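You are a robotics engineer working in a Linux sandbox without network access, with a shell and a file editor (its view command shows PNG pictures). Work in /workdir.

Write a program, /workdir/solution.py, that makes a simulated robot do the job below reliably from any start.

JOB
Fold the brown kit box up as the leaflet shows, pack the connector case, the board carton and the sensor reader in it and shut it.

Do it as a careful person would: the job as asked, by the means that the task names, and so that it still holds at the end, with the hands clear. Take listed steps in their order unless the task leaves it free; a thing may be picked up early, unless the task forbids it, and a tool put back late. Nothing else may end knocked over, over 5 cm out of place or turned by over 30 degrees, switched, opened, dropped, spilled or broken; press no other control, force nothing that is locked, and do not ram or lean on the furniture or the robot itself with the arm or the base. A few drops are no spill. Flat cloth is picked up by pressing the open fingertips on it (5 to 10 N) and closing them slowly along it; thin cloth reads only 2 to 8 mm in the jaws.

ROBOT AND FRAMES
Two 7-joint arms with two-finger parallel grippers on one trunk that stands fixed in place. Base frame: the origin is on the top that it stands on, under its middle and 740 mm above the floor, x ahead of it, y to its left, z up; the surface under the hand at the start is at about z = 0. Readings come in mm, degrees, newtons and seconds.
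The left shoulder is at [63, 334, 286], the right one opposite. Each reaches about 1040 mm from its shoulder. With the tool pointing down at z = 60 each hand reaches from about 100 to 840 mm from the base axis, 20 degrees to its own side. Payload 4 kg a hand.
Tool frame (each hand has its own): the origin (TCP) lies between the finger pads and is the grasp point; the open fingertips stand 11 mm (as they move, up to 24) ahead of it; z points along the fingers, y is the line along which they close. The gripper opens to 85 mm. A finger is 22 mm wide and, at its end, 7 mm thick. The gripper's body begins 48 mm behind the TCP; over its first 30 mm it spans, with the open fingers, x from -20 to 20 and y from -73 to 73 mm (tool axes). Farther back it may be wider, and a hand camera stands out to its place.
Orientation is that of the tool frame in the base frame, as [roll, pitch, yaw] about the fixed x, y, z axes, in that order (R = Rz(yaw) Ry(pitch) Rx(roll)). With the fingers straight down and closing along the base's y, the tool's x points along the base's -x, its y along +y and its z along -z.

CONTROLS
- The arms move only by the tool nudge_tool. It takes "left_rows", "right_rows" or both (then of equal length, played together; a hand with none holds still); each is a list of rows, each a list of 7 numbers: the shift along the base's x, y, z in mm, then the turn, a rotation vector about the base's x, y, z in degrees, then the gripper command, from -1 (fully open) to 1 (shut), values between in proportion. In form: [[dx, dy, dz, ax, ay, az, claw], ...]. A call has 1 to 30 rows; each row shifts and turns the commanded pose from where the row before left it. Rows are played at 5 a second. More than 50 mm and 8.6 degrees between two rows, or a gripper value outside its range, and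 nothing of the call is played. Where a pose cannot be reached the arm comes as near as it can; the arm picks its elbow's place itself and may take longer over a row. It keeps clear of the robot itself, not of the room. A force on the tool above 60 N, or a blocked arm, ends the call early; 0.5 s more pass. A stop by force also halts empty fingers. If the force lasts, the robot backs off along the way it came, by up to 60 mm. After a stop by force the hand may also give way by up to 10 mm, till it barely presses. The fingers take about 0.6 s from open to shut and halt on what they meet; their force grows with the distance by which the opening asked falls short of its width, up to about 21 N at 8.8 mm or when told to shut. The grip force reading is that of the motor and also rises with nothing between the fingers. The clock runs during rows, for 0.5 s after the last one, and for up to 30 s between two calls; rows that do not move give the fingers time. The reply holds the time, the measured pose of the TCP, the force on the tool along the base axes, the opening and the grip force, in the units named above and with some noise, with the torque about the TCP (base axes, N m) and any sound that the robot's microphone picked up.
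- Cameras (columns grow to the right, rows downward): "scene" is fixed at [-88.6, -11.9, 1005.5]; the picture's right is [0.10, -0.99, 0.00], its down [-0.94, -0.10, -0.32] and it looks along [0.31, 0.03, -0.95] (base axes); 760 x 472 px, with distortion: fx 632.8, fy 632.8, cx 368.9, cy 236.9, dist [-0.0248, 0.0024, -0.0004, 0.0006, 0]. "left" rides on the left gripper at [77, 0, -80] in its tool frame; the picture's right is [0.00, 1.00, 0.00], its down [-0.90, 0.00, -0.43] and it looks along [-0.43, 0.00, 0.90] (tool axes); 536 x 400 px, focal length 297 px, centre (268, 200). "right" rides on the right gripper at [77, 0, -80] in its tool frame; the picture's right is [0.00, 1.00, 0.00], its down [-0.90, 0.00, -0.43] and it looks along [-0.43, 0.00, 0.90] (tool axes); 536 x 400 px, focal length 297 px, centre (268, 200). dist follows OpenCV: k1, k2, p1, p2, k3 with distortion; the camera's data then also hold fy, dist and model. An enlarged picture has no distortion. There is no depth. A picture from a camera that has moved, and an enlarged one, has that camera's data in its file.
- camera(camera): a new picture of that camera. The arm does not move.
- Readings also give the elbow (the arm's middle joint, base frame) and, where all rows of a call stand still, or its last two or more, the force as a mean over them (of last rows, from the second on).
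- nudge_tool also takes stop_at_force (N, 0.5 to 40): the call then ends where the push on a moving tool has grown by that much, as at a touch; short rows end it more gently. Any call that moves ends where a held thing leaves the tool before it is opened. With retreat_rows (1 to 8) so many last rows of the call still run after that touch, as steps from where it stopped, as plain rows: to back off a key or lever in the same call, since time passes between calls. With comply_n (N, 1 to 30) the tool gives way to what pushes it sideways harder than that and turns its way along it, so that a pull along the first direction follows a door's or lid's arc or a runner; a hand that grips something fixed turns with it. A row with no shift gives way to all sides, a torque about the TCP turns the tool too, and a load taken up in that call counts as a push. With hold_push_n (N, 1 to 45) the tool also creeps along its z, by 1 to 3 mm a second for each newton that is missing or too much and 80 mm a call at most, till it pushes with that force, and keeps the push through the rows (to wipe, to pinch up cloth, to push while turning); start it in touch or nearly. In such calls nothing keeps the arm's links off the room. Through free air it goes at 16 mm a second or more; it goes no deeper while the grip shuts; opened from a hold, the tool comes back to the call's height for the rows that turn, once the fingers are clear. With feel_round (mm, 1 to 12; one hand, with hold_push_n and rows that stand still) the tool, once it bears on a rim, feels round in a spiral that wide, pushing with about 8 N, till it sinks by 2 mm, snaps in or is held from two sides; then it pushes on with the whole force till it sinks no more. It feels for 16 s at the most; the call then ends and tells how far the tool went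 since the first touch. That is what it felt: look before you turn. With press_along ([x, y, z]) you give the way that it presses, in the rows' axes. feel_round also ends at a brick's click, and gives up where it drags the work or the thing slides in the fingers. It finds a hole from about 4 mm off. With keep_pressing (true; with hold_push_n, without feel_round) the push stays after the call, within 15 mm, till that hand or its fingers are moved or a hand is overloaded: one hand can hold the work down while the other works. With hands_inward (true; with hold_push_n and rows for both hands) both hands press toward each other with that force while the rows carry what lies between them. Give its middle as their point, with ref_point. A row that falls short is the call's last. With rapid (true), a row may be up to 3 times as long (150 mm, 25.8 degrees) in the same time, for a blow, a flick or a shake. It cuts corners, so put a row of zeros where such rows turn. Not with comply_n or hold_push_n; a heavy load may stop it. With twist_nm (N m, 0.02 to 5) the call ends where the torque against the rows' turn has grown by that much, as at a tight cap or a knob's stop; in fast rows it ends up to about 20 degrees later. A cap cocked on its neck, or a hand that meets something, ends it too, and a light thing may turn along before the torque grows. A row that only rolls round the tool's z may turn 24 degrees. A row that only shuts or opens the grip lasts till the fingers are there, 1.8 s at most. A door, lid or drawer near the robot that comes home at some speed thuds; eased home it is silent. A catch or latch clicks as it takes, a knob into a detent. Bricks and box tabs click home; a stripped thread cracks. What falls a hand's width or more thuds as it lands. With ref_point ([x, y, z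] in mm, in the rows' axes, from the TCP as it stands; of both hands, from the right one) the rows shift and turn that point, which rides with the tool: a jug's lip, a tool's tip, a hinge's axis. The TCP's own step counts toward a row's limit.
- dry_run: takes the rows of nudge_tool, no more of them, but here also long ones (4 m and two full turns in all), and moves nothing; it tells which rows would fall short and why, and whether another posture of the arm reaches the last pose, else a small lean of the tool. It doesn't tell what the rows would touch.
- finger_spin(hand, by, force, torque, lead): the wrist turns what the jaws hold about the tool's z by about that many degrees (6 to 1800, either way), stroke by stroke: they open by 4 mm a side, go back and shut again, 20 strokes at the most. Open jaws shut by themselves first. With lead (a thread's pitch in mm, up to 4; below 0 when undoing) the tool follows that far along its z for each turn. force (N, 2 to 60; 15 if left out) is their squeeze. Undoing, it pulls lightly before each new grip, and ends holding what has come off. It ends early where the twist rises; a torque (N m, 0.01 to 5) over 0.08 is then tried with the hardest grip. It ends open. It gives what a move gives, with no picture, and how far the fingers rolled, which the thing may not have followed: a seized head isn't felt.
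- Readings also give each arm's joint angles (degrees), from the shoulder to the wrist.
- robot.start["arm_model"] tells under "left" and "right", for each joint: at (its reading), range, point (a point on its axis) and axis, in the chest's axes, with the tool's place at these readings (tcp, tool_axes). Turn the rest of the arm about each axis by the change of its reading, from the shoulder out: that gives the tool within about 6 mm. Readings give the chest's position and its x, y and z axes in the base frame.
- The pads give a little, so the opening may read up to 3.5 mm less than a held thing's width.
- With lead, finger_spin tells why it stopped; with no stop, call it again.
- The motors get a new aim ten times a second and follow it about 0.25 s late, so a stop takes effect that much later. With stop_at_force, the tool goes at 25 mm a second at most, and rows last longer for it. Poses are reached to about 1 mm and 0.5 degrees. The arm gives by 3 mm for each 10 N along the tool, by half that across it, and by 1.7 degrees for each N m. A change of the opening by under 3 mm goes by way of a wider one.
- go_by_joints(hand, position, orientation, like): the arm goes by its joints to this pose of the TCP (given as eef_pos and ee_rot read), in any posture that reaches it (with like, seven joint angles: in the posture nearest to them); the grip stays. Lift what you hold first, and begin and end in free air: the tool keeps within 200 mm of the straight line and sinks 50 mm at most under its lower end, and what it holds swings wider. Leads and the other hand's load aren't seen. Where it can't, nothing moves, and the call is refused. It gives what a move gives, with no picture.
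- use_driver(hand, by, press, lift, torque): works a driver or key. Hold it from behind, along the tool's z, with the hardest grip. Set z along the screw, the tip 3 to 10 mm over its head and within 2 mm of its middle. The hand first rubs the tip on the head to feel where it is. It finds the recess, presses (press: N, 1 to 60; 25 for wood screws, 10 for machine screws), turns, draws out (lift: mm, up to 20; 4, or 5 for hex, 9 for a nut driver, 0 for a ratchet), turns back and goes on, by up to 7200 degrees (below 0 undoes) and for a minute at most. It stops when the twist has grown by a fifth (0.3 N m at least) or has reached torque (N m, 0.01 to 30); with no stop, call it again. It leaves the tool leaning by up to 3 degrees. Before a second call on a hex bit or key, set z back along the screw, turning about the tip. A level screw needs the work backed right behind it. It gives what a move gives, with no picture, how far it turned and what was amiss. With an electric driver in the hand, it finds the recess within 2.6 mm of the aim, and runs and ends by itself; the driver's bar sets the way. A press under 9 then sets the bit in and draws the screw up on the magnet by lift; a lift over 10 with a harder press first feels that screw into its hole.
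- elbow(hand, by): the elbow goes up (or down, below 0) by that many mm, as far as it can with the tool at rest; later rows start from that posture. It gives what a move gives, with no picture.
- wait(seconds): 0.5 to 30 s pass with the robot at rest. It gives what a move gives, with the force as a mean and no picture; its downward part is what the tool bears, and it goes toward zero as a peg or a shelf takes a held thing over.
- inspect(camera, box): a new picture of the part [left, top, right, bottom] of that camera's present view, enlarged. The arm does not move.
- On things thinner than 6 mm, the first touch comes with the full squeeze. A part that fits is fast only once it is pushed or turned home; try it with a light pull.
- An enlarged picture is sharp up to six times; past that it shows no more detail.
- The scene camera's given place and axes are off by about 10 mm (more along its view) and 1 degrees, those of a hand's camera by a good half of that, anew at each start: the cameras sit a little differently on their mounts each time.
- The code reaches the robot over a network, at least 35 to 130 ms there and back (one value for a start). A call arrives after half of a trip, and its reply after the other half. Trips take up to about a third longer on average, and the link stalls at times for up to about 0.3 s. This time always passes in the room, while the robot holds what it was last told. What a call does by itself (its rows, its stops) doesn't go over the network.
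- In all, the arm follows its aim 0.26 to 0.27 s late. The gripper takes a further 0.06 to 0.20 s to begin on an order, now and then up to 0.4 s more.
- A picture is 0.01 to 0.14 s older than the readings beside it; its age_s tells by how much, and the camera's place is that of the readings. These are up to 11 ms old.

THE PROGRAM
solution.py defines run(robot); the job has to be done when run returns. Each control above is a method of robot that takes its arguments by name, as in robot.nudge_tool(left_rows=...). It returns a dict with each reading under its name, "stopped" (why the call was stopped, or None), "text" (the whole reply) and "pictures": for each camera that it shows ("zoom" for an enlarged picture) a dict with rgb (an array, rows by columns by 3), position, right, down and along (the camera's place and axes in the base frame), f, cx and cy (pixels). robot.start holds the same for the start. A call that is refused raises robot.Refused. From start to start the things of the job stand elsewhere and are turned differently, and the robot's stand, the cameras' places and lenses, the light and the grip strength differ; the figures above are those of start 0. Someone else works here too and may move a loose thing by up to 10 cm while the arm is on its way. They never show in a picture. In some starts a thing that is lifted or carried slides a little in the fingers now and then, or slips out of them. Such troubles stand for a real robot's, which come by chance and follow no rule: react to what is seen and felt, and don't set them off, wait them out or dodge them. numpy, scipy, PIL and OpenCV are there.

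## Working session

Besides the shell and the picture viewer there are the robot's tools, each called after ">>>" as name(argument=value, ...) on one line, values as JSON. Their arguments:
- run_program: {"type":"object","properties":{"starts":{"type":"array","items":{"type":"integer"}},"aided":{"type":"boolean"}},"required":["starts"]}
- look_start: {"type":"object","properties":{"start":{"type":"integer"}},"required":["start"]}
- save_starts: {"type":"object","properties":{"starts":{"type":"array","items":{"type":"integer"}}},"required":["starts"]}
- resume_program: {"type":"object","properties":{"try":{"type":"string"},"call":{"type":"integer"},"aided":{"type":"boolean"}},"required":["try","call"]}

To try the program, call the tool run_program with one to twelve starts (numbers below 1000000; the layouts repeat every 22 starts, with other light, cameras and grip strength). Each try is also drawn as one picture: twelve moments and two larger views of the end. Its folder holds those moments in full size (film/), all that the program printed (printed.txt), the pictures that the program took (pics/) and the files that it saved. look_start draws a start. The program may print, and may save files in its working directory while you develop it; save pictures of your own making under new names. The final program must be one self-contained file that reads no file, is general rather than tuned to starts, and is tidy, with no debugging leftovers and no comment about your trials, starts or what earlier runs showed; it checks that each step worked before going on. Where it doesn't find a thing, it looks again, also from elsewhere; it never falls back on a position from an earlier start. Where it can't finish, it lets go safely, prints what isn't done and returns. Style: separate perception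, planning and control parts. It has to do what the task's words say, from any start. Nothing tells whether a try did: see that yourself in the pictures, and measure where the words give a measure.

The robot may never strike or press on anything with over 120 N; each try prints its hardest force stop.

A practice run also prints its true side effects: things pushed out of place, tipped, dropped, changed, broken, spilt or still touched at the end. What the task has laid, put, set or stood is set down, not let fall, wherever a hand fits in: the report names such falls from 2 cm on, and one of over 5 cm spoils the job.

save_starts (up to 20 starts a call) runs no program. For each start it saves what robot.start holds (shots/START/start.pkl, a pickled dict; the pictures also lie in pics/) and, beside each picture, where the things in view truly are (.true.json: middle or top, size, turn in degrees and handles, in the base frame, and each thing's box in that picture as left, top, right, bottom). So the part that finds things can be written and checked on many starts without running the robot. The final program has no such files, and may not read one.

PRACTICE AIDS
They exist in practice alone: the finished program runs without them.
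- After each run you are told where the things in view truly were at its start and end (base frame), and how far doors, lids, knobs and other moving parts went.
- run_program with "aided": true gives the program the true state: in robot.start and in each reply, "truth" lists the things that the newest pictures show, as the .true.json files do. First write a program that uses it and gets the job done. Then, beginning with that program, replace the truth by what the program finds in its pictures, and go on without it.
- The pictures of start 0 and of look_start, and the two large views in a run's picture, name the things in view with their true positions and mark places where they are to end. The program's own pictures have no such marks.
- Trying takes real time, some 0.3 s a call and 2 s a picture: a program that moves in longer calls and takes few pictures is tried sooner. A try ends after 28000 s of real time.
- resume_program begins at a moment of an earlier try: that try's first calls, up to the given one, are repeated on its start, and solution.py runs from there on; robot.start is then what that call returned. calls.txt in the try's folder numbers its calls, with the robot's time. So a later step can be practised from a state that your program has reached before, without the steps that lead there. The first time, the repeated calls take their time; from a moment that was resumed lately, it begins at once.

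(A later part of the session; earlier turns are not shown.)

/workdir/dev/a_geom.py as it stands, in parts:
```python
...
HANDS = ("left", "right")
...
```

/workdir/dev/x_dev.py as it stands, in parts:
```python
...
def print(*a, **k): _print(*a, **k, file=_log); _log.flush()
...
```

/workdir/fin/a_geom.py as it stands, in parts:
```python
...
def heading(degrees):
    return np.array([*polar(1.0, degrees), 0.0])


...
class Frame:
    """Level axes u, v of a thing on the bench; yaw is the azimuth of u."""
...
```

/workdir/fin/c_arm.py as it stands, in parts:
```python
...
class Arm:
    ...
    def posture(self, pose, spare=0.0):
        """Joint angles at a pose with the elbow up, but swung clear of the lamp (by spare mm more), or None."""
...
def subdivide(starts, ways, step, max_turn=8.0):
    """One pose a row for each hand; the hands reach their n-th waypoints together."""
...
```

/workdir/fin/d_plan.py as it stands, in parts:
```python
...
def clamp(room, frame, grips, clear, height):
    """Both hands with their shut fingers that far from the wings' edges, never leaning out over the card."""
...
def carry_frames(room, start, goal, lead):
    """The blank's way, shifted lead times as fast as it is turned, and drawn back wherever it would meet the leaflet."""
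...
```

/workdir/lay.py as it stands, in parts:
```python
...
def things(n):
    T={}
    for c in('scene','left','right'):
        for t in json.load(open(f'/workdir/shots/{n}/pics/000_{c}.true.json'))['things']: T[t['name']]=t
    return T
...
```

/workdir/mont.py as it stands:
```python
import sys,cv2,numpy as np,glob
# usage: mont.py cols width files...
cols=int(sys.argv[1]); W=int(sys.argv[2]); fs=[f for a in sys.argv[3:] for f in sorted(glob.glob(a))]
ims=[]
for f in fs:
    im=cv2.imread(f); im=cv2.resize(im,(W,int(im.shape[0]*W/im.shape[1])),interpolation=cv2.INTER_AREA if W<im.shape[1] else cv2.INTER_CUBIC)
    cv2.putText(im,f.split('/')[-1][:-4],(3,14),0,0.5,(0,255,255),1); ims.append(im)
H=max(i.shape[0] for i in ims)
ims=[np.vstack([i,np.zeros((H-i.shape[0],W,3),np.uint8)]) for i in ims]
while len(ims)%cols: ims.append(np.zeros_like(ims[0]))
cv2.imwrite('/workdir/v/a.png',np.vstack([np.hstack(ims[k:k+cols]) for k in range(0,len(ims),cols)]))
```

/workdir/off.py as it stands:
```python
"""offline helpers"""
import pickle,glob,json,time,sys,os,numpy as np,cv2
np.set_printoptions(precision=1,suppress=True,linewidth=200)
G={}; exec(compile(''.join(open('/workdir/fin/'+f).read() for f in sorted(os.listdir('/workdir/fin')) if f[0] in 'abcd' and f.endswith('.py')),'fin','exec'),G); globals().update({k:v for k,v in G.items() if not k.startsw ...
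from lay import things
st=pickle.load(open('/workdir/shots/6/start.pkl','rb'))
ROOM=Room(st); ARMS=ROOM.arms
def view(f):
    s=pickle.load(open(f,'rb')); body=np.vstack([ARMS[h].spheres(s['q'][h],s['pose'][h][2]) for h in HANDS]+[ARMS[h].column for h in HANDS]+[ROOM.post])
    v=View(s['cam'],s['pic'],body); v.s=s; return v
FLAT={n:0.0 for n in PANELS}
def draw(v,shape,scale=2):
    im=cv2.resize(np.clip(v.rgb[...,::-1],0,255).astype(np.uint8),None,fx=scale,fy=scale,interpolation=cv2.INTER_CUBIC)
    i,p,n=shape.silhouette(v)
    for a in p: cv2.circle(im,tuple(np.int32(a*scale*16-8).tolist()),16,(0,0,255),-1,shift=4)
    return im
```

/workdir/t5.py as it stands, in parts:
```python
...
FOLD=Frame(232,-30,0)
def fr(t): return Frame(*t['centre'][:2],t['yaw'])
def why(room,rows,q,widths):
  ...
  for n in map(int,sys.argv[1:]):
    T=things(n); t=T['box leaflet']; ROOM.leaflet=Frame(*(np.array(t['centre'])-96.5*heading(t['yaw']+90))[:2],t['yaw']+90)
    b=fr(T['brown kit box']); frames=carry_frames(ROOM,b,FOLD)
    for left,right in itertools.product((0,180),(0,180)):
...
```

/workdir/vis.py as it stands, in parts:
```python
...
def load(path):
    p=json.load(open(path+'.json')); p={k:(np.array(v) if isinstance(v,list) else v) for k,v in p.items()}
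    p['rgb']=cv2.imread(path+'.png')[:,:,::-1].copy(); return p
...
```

```bash
cd /workdir && python3 -c "
from off import *
for n in range(22):
    T=things(n)
    if 'hub hood' in T: print(n,T['hub hood']['centre'],T['hub hood']['yaw'])
"; cat > t5b.py <<'EOF'
from t5 import *
for n in map(int,sys.argv[1:]):
    T=things(n); t=T['box leaflet']; ROOM.leaflet=Frame(*(np.array(t['centre'])-96.5*heading(t['yaw']+90))[:2],t['yaw']+90)
    b=fr(T['brown kit box'])
    for lead,extra,left,right in [(1,0,0,0),(1,0,0,180),(1.6,0,0,180),(2.4,0,0,180),(2.4,12,0,180)]:
        frames=carry_frames(ROOM,b,FOLD,lead)
        grips={LEFT:(left,0),RIGHT:(right,extra)}
        first=clamp(ROOM,b,grips,8,50); q={h:ARMS[h].posture(first[h]) for h in HANDS}
        if any(a is None for a in q.values()): print(n,left,right,'noq',q); continue
        way=[clamp(ROOM,b,grips,8,0)]+[clamp(ROOM,f,grips,0,0) for f in frames]
        rows=subdivide(first,{h:[p[h] for p in way] for h in HANDS},39.)
        print(n,lead,extra,left,right,why(ROOM,rows,q,dict.fromkeys(HANDS,0.)))
EOF
python3 t5b.py 1 4 14 21; cat mk.sh fake.py
```

```text
1 [245.0, 825.0, 40.0] -90.0
4 [245.0, 825.0, 40.0] -90.0
6 [245.0, 725.0, 40.0] -90.0
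8 [245.0, 725.0, 40.0] -90.0
11 [245.0, 725.0, 40.0] -90.0
12 [245.0, 725.0, 40.0] -90.0
16 [245.0, 825.0, 40.0] -90.0
21 [245.0, 725.0, 40.0] -90.0
1 1 0 0 0 ((-0.5, 'right-leaf/lamp', 'row20'), (-97, 'right', 'j7', 'row26'))
1 1 0 0 180 ((2, 'left-post', 'row26', 30, 22), (-4, 'left', 'j4', 'row17'))
1 1.6 0 0 180 ((-21.5, 'right-leaf/lamp', 'row16'), (3, 'left', 'j4', 'row18'))
1 2.4 0 0 180 ((-27.5, 'right-leaf/lamp', 'row19'), (3, 'left', 'j4', 'row21'))
1 2.4 12 0 180 ((-46.5, 'right-leaf/lamp', 'row10'), (3, 'left', 'j4', 'row21'))
4 1 0 0 0 ((3, 'left-post', 'row21', 30, 22), (-100, 'right', 'j7', 'row21'))
4 1 0 0 180 ((3, 'left-post', 'row21', 30, 22), (-6, 'left', 'j4', 'row12'))
4 1.6 0 0 180 ((-6.5, 'right-leaf/lamp', 'row11'), (3, 'left', 'j4', 'row14'))
4 2.4 0 0 180 ((-10.5, 'right-leaf/lamp', 'row17'), (3, 'left', 'j4', 'row20'))
4 2.4 12 0 180 ((-23.5, 'right-leaf/lamp', 'row10'), (3, 'left', 'j4', 'row20'))
14 1 0 0 0 ((-1.5, 'right-leaf/lamp', 'row13'), (0, 'left', 'j4', 'row11'))
14 1 0 0 180 ((3.5, 'right-leaf/lamp', 'row11'), (0, 'left', 'j4', 'row11'))
14 1.6 0 0 180 ((-1.5, 'right-leaf/lamp', 'row14'), (4, 'left', 'j4', 'row12'))
14 2.4 0 0 180 ((-2.5, 'right-leaf/lamp', 'row17'), (3, 'left', 'j4', 'row13'))
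14 2.4 12 0 180 ((-2.5, 'right-leaf/lamp', 'row17'), (3, 'left', 'j4', 'row13'))
21 1 0 0 0 ((-11.5, 'right-leaf/lamp', 'row14'), (0, 'left', 'j4', 'row12'))
21 1 0 0 180 ((-1.5, 'right-leaf/lamp', 'row14'), (0, 'left', 'j4', 'row12'))
21 1.6 0 0 180 ((-2.5, 'right-leaf/lamp', 'row18'), (3, 'left', 'j4', 'row13'))
21 2.4 0 0 180 ((-1.5, 'right-leaf/lamp', 'row21'), (3, 'left', 'j4', 'row17'))
21 2.4 12 0 180 ((-2.5, 'right-leaf/lamp', 'row21'), (3, 'left', 'j4', 'row17'))
#!/bin/bash
cd /workdir/dev; cat "$@" > ../solution.py; python3 -c "import ast;ast.parse(open('/workdir/solution.py').read())"
"""kinematic dry run: python3 fake.py START [func]"""
import sys,pickle,json,numpy as np
from scipy.spatial.transform import Rotation
G={}; exec(compile(open('/workdir/solution.py').read(),'solution.py','exec'),G)
class Fake:
    class Refused(Exception): pass
    def __init__(s,n):
        st=pickle.load(open(f'/workdir/shots/{n}/start.pkl','rb')); s.T={}
        for c in('scene','left','right'):
            for t in json.load(open(f'/workdir/shots/{n}/pics/000_{c}.true.json'))['things']: s.T[t['name']]=t
        s.arms={h:G['Arm'](st['arm_model'][h],np.array(st['chest position'])) for h in G['HANDS']}
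        s.q={h:np.array(st[h+'_joint angles']) for h in s.arms}; s.t=0; s.fake=True
        s.cmd={h:G['Pose'](*s.arms[h].forward(s.q[h])[:2],85.) for h in s.arms}
        s.start=dict(st,truth=list(s.T.values()))
    def reply(s):
        r={'time':s.t,'stopped':None,'text':'','pictures':{},'truth':list(s.T.values())}
        for h,c in s.cmd.items():
            r.update({h+'_eef_pos':c.p,h+'_ee_rot':Rotation.from_matrix(c.R).as_euler('xyz',degrees=True),h+'_width':c.w,h+'_ft_force':[0,0,0],h+'_joint angles':s.q[h]})
        return r
    def nudge_tool(s,left_rows=None,right_rows=None,**k):
        for h,rows in(('left',left_rows),('right',right_rows)):
            for r in rows or []:
                assert np.linalg.norm(r[:3])<=50 and np.linalg.norm(r[3:6])<=8.6
                c=s.cmd[h]; s.cmd[h]=G['Pose'](c.p+r[:3],G['turn'](r[3:6])@c.R,(1-r[6])*42.5)
                q=s.arms[h].follow(s.q[h],s.cmd[h],40)
                if q is not None: s.q[h]=q
        s.t+=0.65+0.2*len(left_rows or right_rows); return s.reply()
    def go_by_joints(s,hand,position,orientation,like):
        s.q[hand]=np.array(like); s.cmd[hand]=G['Pose'](np.array(position),Rotation.from_euler('xyz',orientation,degrees=True).as_matrix(),s.cmd[hand].w); s.t+=3; return s.reply()
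    def camera(s,**k): return s.reply()
    inspect=wait=camera
    def put(s,f):
        b=s.T['brown kit box']; b['centre']=[*f.centre[:2],2]; b['yaw']=f.v_azimuth-90; s.T.pop('brown kit box lid',None)
if __name__=='__main__':
    r=Fake(int(sys.argv[1])); G[sys.argv[2] if len(sys.argv)>2 else 'run'](r); print('sim time',round(r.t))
```

```bash
cd /workdir && sed -n '/^def tip_pose/,$p' dev/a_geom.py; cat dev/e10.py dev/e8.py dev/e6.py; cat last.sh t1.py; sed -n 1,60p runs/051*/log.txt
```

```text
def tip_pose(point, R, w=0.0, offset=(0.0, 0.0)):
    """Pose with the fingertips' middle (plus offset in tool x, y) over point and their lowest corner at its height."""
    p = np.asarray(point, float) - R @ [offset[0], offset[1], finger_length(w)]
    drop = (PAD_HALF_WIDTH * abs(R[2, 0]) + (w / 2 + PAD_THICKNESS) * abs(R[2, 1])
            - finger_length(w) * R[2, 2])
    return Pose(np.array([p[0], p[1], point[2] + drop]), R, w)


def raised(pose, by):
    return pose._replace(p=pose.p + by * UP)


class Frame:
    """Axes of the box: v runs toward the lid and u across; mirror = -1 makes them left-handed."""

    def __init__(self, centre, v_azimuth, mirror=1):
        self.centre = np.array([centre[0], centre[1], 0.0])
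        self.v_azimuth, self.mirror = float(v_azimuth), mirror
        self.axes = np.column_stack([mirror * heading(v_azimuth - 90), heading(v_azimuth), UP])

    def world(self, points):
        return self.centre + np.asarray(points, float) @ self.axes.T

    def local(self, points):
        return (np.asarray(points, float) - self.centre) @ self.axes

    def place(self, pose):
        """A pose given in these axes, in the base frame."""
        return Pose(self.world(pose.p), self.axes @ pose.R * [1, self.mirror, 1], pose.w)

    def tip(self, point, cam, lean=(0.0, 0.0), w=0.0, pad=None):
        """Fingertip pose; with pad (a direction) the point is on the inner face of the pad on that side."""
        R = tool_axes(cam, lean)
        side = 0.0 if pad is None else np.sign(R[:2, 1] @ np.asarray(pad[:2], float))
        return self.place(tip_pose(point, R, w, (0.0, side * w / 2)))


def run(robot):
    g = DevRig(robot); g.room.leaflet = (np.array([372., 0, 0]), heading(0))
    try:
        Rig.play(g, subdivide(g.aim, {h: [g.aim[h]._replace(p=np.array([min(g.aim[h].p[0], x), g.aim[h].p[1], max(g.aim[h].p[2], 290)]))] for h, x in zip(HANDS, (400, 290))}, 39.0))
        print({h: I(q) for h, q in g.joints().items()})
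        for cams, lean in (((180, 180), 8), ((-90, 90), 0), ((0, 0), 0)):
            g.fly({h: Pose(np.array([250., y, 290]), tool_axes(c, (lean, 0)), 85.) for h, y, c in zip(HANDS, (170, -110), cams)}, 260)
            g.pic('left'); g.pic('right'); print(g.n, g.reply['time'], {h: I(q) for h, q in g.joints().items()})
    except Fault as e:
        import traceback; print('FAULT', e, [(f.name, f.lineno) for f in traceback.extract_tb(e.__traceback__)][1:4], {h: I(g.aim[h].p) for h in HANDS})
    print('real', time.time() - T0, T0)

def run(robot):
    g = DevRig(robot); g.leaf(); w = Lid(g, 1)
    goal = Frame((240, -75), 90, 1)
    g.room.lamp = 490
    try:
        if not REAL:
            robot.put(goal); g.pic('scene'); w.locate()
            g.fly({'right': w.hold_pose((-45, 115), 0, (-8, -8), 60), 'left': w.hold_pose((110, 160), 180, (0, 8), 60)})
        HIDE.update(['lbe','rbe','lfe','rfe','ls','rs','fw','wt', 'iw']); g.pic('scene')
        w.shut()
    except Fault as e:
        import traceback; print('FAULT', e, [(f.name, f.lineno) for f in traceback.extract_tb(e.__traceback__)][1:4], {h: I(g.aim[h].p) for h in HANDS})
    print('real', time.time() - T0)

def run(robot):
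    g = DevRig(robot); g.leaf(); w = Work(g, 1); g.room.lamp = 490
    g.pic('scene'); box = w.locate(); HIDE.update(['lbe','rbe']); hand = 'right'
    print(g.reply['text'])
    try:
        g.go({'left': raised(g.aim['left'], 40)._replace(p=g.aim['left'].p + [0, 60, 40])})
        g.pic('left')
        g.go({hand: [box.tip((0, -52, 60), 0, (6, 0)), box.tip((0, -52, 48), 0, (6, 0))]}, 20, 1); g.trim(hand)
        for z in (43, 41, 39, 36, 32, 28):
            g.go({hand: box.tip((0, -52, z), 0, (6, 0))}, 3, 1); g.show('z%d' % z, hand, f=box)
        print(g.reply['text'], list(g.reply))
        g.go({hand: box.tip((0, -52, 80), 0, (6, 0))}, 15, 1); g.show('up', hand, f=box)
        g.pic('left'); g.pic('right')
    except Fault as e:
        print('FAULT', e)
    print('real', time.time() - T0)
#!/bin/bash
cd /workdir; d=$(ls -d runs/* | tail -1); echo $d; cut -c1-${2:-200} $d/log.txt; ls $d/pics/*.png >/dev/null 2>&1 && python3 mont.py ${1:-3} 480 $(ls $d/pics/*.png | tail -n +2 | tail -6); date
from off import *
out={}
for d in sorted(glob.glob('runs/052_*')):
    n=int(d.split('start')[1]); T=things(n); b=T['brown kit box']; V=[view(f) for f in sorted(glob.glob(d+'/shot*.pkl'))]
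    col={h:bench_colour([v for v in V if v.hand==h]) for h in HANDS}
    for v in V: v.balance(col[v.hand])
    f=search_box(V,FLAT); M={h:np.zeros(6) for h in HANDS}; r=fit_box(V,M,f,FLAT,{},(16,10,5,3,3),True)
    s='%d %s s%.2f'%(n,r.frame.centre[:2]-b['centre'][:2],r.support); t0=time.time()
    for name in ITEMS:
        ms=item_marks(V,name,0); s+=' | %d'%len(ms)
        for m in ms[:1]:
            f,c=fit_item([v for v in V if v.shows(m[None],12)[0]],name,m,0); s+=' %s %.0f c%.2f'%(f.centre[:2]-T[name]['centre'][:2],wrap(f.yaw-T[name]['yaw'],180),c)
    t1=time.time(); f,c=find_leaflet(V); t=T['box leaflet']; tf=Frame(*(np.array(t['centre'])-96.5*heading(t['yaw']+90))[:2],t['yaw']+90)
    print(s,'| leaf',tf.local(f.centre)[:2],f.yaw-tf.yaw,'%.2f'%c,'%.1f %.1f'%(t1-t0,time.time()-t1))
    out[n]=(col,M,(*r.frame.centre[:2],r.frame.yaw))
pickle.dump(out,open('cal052.pkl','wb'))
  !shut #7 clear 76 slack 4 | r 39 31 25 141 -67 39 -42 right-leaf/lamp row0
hold #7 t=440 r e[0.1 0.2 5.4] F[ 1.   0.4 11. ] w0 llw=87 lf=48 rlw=86 | 237 -71 2 y-2 t1
90 #9 t=446 r e[ 0.  -0.3  5.1] F[ 0.7 -2.1 24.1] w0 l e[ 2.2 -0.3 -0.5] F[-1.   0.6  0.1] w62 bw=86 llw=87 l=5 lf=48 rlw=86 | 237 -71 3 y-2 t1
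52 #10 t=449 r e[-0.  -0.5  5. ] F[ 0.2 -3.1 23.6] w0 l e[ 0.4  0.4 -0.6] F[-0.8  1.9  0.8] w63 bw=91 llw=87 l=51 lf=48 rlw=86 | 237 -71 4 y-2 t3
  !shut #11 clear 60 slack 4 | r 40 28 27 141 -62 40 -47 l-r row2 11 5
let go #11 t=450 l e[ 0.9  0.  -0.4] F[0.1 1.  0.6] w62 bw=91 llw=87 l=48 lf=48 rlw=86 | 237 -75 2 y-3 t0
  !shut #12 clear 45 slack 3 | r 46 18 32 138 -48 46 -65 right-leaf/lamp row4
over #12 t=453 r e[0. 0. 0.] F[-0.1 -0.1  1.3] w0 l e[ 0.6  0.  -1.1] F[0.9 0.2 0.8] w62 bw=91 llw=87 l=49 lf=59 rlw=86 | 237 -75 2 y-3 t0
53 #13 t=454 r e[ 1.1  0.7 -0.5] F[ 0.8 -1.   2.4] w0 l e[ 1.6  0.4 -1.4] F[-0.3 -0.5 -0.3] w62 bw=89 llw=87 l=54 lf=62 rlw=86 | 238 -73 2 y-2 t0
56 #14 t=455 r e[ 0.4  0.8 -0.6] F[ 0.3 -1.6  1.9] w0 l e[ 1.1 -0.3 -1.1] F[-0.2  0.2  0.3] w62 bw=84 llw=87 l=64 lf=68 rlw=86 | 238 -73 2 y-2 t0
60 #15 t=456 r e[ 1.1 -0.1 -0.8] F[-0.2 -2.8  1. ] w0 l e[ 1.1 -0.2 -1.8] F[ 0.2  2.5 -0.3] w63 bw=83 llw=87 l=69 lf=77 rlw=86 | 238 -73 2 y-2 t0
65 #16 t=458 r e[ 1.9 -0.  -0.7] F[-0.9 -3.9  1.8] w0 l e[ 0.1  0.8 -1. ] F[0.8 3.5 0.2] w63 bw=84 llw=87 l=73 lf=84 rlw=86 | 239 -71 2 y-1 t0
71 #18 t=459 r e[ 1.5 -0.3 -1.3] F[ 0.  -3.9  1.8] w0 l e[0.7 1.7 0.2] F[-0.   2.9 -0.9] w63 bw=85 llw=87 l=78 lf=88 rlw=86 | 239 -70 2 y-2 t0
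77 #19 t=461 r e[ 0.8 -0.8 -1.4] F[-0.2 -1.6 -0.7] w0 l e[1.6 1.2 0.1] F[ 0.1  2.  -0.4] w75 bw=87 llw=87 l=75 lf=96 rlw=86 | 239 -68 2 y-3 t0
80 #21 t=462 r e[ 0.6 -0.6 -1.8] F[-0.9 -2.5 -0.4] w0 l e[2.4 1.7 0.6] F[0.5 4.9 5.7] w63 bw=89 llw=87 l=80 lf=95 rlw=87 | 239 -68 2 y-3 t0
away #22 t=463 r e[ 1.4 -0.6 -0.8] F[-0.4 -0.6  0.1] w0 l e[2.  0.5 0.4] F[0.2 3.2 3.4] w62 bw=88 llw=87 l=82 lf=93 rlw=87 | 239 -70 2 y-3 t0
87 #23 t=465 r e[ 1.4 -0.5 -0.9] F[-0.4  0.1 -0.6] w0 l e[ 1.7 -1.2 -0.3] F[-0.8  0.8  1.8] w62 bw=86 llw=87 l=90 lf=88 rlw=87 | 239 -72 2 y-3 t0
  !shut #24 clear 20 slack 3 | r 34 27 24 142 -65 42 -41 l-r row3 13 5
  !shut #25 clear 22 slack 3 | r 28 29 16 142 -68 38 -38 l-r row0 13 5
press #25 t=468 r e[ 0.9  1.2 -1.2] F[-0.1  1.  -0.1] w0 bw=86 llw=87 l=91 lf=88 rlw=87 | 239 -72 2 y-3 t0
  !shut #26 clear 26 slack 3 | r 28 31 15 142 -70 38 -36 l-r row0 11 5
press #26 t=469 r e[1.1 1.1 3.7] F[-1.2  0.6 15. ] w0 bw=86 llw=87 l=91 lf=87 rlw=87 | 239 -72 2 y-3 t0
  !shut #27 clear 27 slack 3 | r 27 32 15 142 -72 37 -34 l-r row0 11 5
press #27 t=470 r e[1.  1.3 8.3] F[ 0.3 -0.9 28. ] w0 bw=86 llw=87 l=92 lf=86 rlw=87 | 239 -72 2 y-3 t0
off #28 t=472 r e[1.1 1.2 8.3] F[-0.2  0.1 27.6] w0 bw=86 llw=87 l=92 lf=86 rlw=87 | 239 -72 2 y-3 t0
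  !shut #29 clear 25 slack 3 | r 31 21 19 140 -56 42 -52 l-r row0 14 2
off #29 t=473 r e[ 0.2  0.8 -1.3] F[ 0.3  0.4 -1.2] w0 bw=86 llw=87 l=92 lf=86 rlw=87 | 239 -72 2 y-3 t0
later #31 t=484 bw=86 llw=87 l=92 lf=86 rlw=87 | 239 -72 2 y-3 t0
real 85.01474809646606
```

```bash
cd /workdir && python3 - <<'EOF'
import pickle,glob
f=sorted(glob.glob('runs/052_start5/shot*.pkl'))[2]
s=pickle.load(open(f,'rb'))
for t in s['truth'][:30]: print({k:v for k,v in t.items() if k not in('box',)})
EOF
cat runs/052_start5/calls.txt | cut -c1-150 | head -30; ls runs/052_start5
```

```text
{'name': 'brown kit box', 'centre': [169.0, -64.0, 2.0], 'size': [153.0, 113.0, 3.0], 'yaw': -92.0, 'tilt': 0, 'foot_top_z': [0.0, 3.0]}
{'name': 'connector case', 'centre': [64.0, 165.0, 9.0], 'size': [32.0, 70.0, 17.0], 'yaw': 88.0, 'tilt': 0, 'foot_top_z': [0.0, 17.0]}
{'name': 'brown kit box inside', 'top': [171.0, -64.0, 3.0], 'size': [126.0, 76.0], 'yaw': -92.0}
{'name': 'board carton', 'centre': [285.0, 93.0, 9.0], 'size': [48.0, 62.0, 17.0], 'yaw': -120.0, 'tilt': 0, 'foot_top_z': [0.0, 17.0]}
{'name': 'sensor reader', 'centre': [311.0, -263.0, 9.0], 'size': [28.0, 66.0, 17.0], 'yaw': -24.0, 'tilt': 0, 'foot_top_z': [0.0, 17.0]}
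{'name': 'brown kit box back wall', 'centre': [245.0, -67.0, 2.0], 'moves': 'turns', 'axis': [-0.04, -1.0, 0.0], 'pivot': [226.0, -67.0, 2.0], 'now': -0.0, 'shut_open': [90.0, 0.0]}
{'name': 'brown kit box right back ear', 'centre': [241.0, -163.0, 2.0], 'handles': [[257.0, -160.0, 2.0]], 'moves': 'turns', 'axis': [-0.04, -1.0, 0.0], 'pivot': [219.0, -163.0, 2.0], 'now': 0.0, 'shut_open': [90.0, 0.0]}
{'name': 'brown kit box lid', 'centre': [316.0, -70.0, 2.0], 'moves': 'turns', 'axis': [-0.04, -1.0, 0.0], 'pivot': [265.0, -68.0, 2.0], 'now': -0.0, 'shut_open': [90.0, 0.0]}
{'name': 'brown kit box right lid wing', 'centre': [316.0, -156.0, 2.0], 'handles': [[324.0, -165.0, 2.0]], 'moves': 'turns', 'axis': [-1.0, 0.04, 0.0], 'pivot': [314.0, -142.0, 2.0], 'now': 0.0, 'shut_open': [90.0, 0.0]}
{'name': 'brown kit box right side', 'centre': [166.0, -161.0, 2.0], 'moves': 'turns', 'axis': [-1.0, 0.04, 0.0], 'pivot': [166.0, -141.0, 2.0], 'now': 0.0, 'shut_open': [90.0, 0.0]}
{'name': 'brown kit box lid flap', 'centre': [383.0, -72.0, 2.0], 'handles': [[391.0, -73.0, 2.0]], 'moves': 'turns', 'axis': [-0.04, -1.0, 0.0], 'pivot': [368.0, -72.0, 2.0], 'now': 0.0, 'shut_open': [90.0, 0.0]}
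{'name': 'brown kit box left back ear', 'centre': [248.0, 29.0, 2.0], 'handles': [[264.0, 20.0, 2.0]], 'moves': 'turns', 'axis': [-0.04, -1.0, 0.0], 'pivot': [226.0, 30.0, 2.0], 'now': 0.0, 'shut_open': [90.0, 0.0]}
{'name': 'brown kit box left lid wing', 'centre': [322.0, 16.0, 2.0], 'handles': [[331.0, 25.0, 2.0]], 'moves': 'turns', 'axis': [1.0, -0.04, 0.0], 'pivot': [319.0, 2.0, 2.0], 'now': 0.0, 'shut_open': [90.0, 0.0]}
{'name': 'box leaflet', 'centre': [499.0, 90.0, 133.0], 'size': [420.0, 193.0, 265.0], 'yaw': -84.0, 'tilt': 0, 'foot_top_z': [0.0, 265.0]}
{'name': 'brown kit box left side', 'centre': [173.0, 32.0, 2.0], 'moves': 'turns', 'axis': [1.0, -0.04, 0.0], 'pivot': [172.0, 12.0, 2.0], 'now': 0.0, 'shut_open': [90.0, 0.0]}
{'name': 'brown kit box front wall', 'centre': [93.0, -62.0, 2.0], 'moves': 'turns', 'axis': [0.04, 1.0, 0.0], 'pivot': [113.0, -62.0, 2.0], 'now': -0.0, 'shut_open': [90.0, 0.0]}
1 1.2 s nudge_tool
2 3.2 s go_by_joints
3 5.0 s go_by_joints
4 5.8 s nudge_tool
5 5.9 s camera
6 6.0 s camera
7 11.8 s go_by_joints
8 17.4 s go_by_joints
9 18.2 s nudge_tool
10 18.3 s camera
11 18.4 s camera
12 23.8 s go_by_joints
13 29.1 s go_by_joints
14 29.9 s nudge_tool
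15 30.0 s camera
16 30.1 s camera
calls.txt
film
film.png
log.txt
pics
printed.txt
shot005.pkl
shot006.pkl
shot010.pkl
shot011.pkl
shot015.pkl
shot016.pkl
solution.py
```

```bash
cd /workdir && ls runs/052_start11/pics/*.png; python3 mont.py 3 520 $(ls runs/052_start11/pics/*.png | tail -6) shots/6/pics/000_scene.png shots/1/pics/000_scene.png shots/4/pics/000_left.png
```

```text
runs/052_start11/pics/000_left.png
runs/052_start11/pics/000_right.png
runs/052_start11/pics/000_scene.png
runs/052_start11/pics/006_left.png
runs/052_start11/pics/007_right.png
runs/052_start11/pics/013_left.png
runs/052_start11/pics/014_right.png
runs/052_start11/pics/020_left.png
runs/052_start11/pics/021_right.png
```

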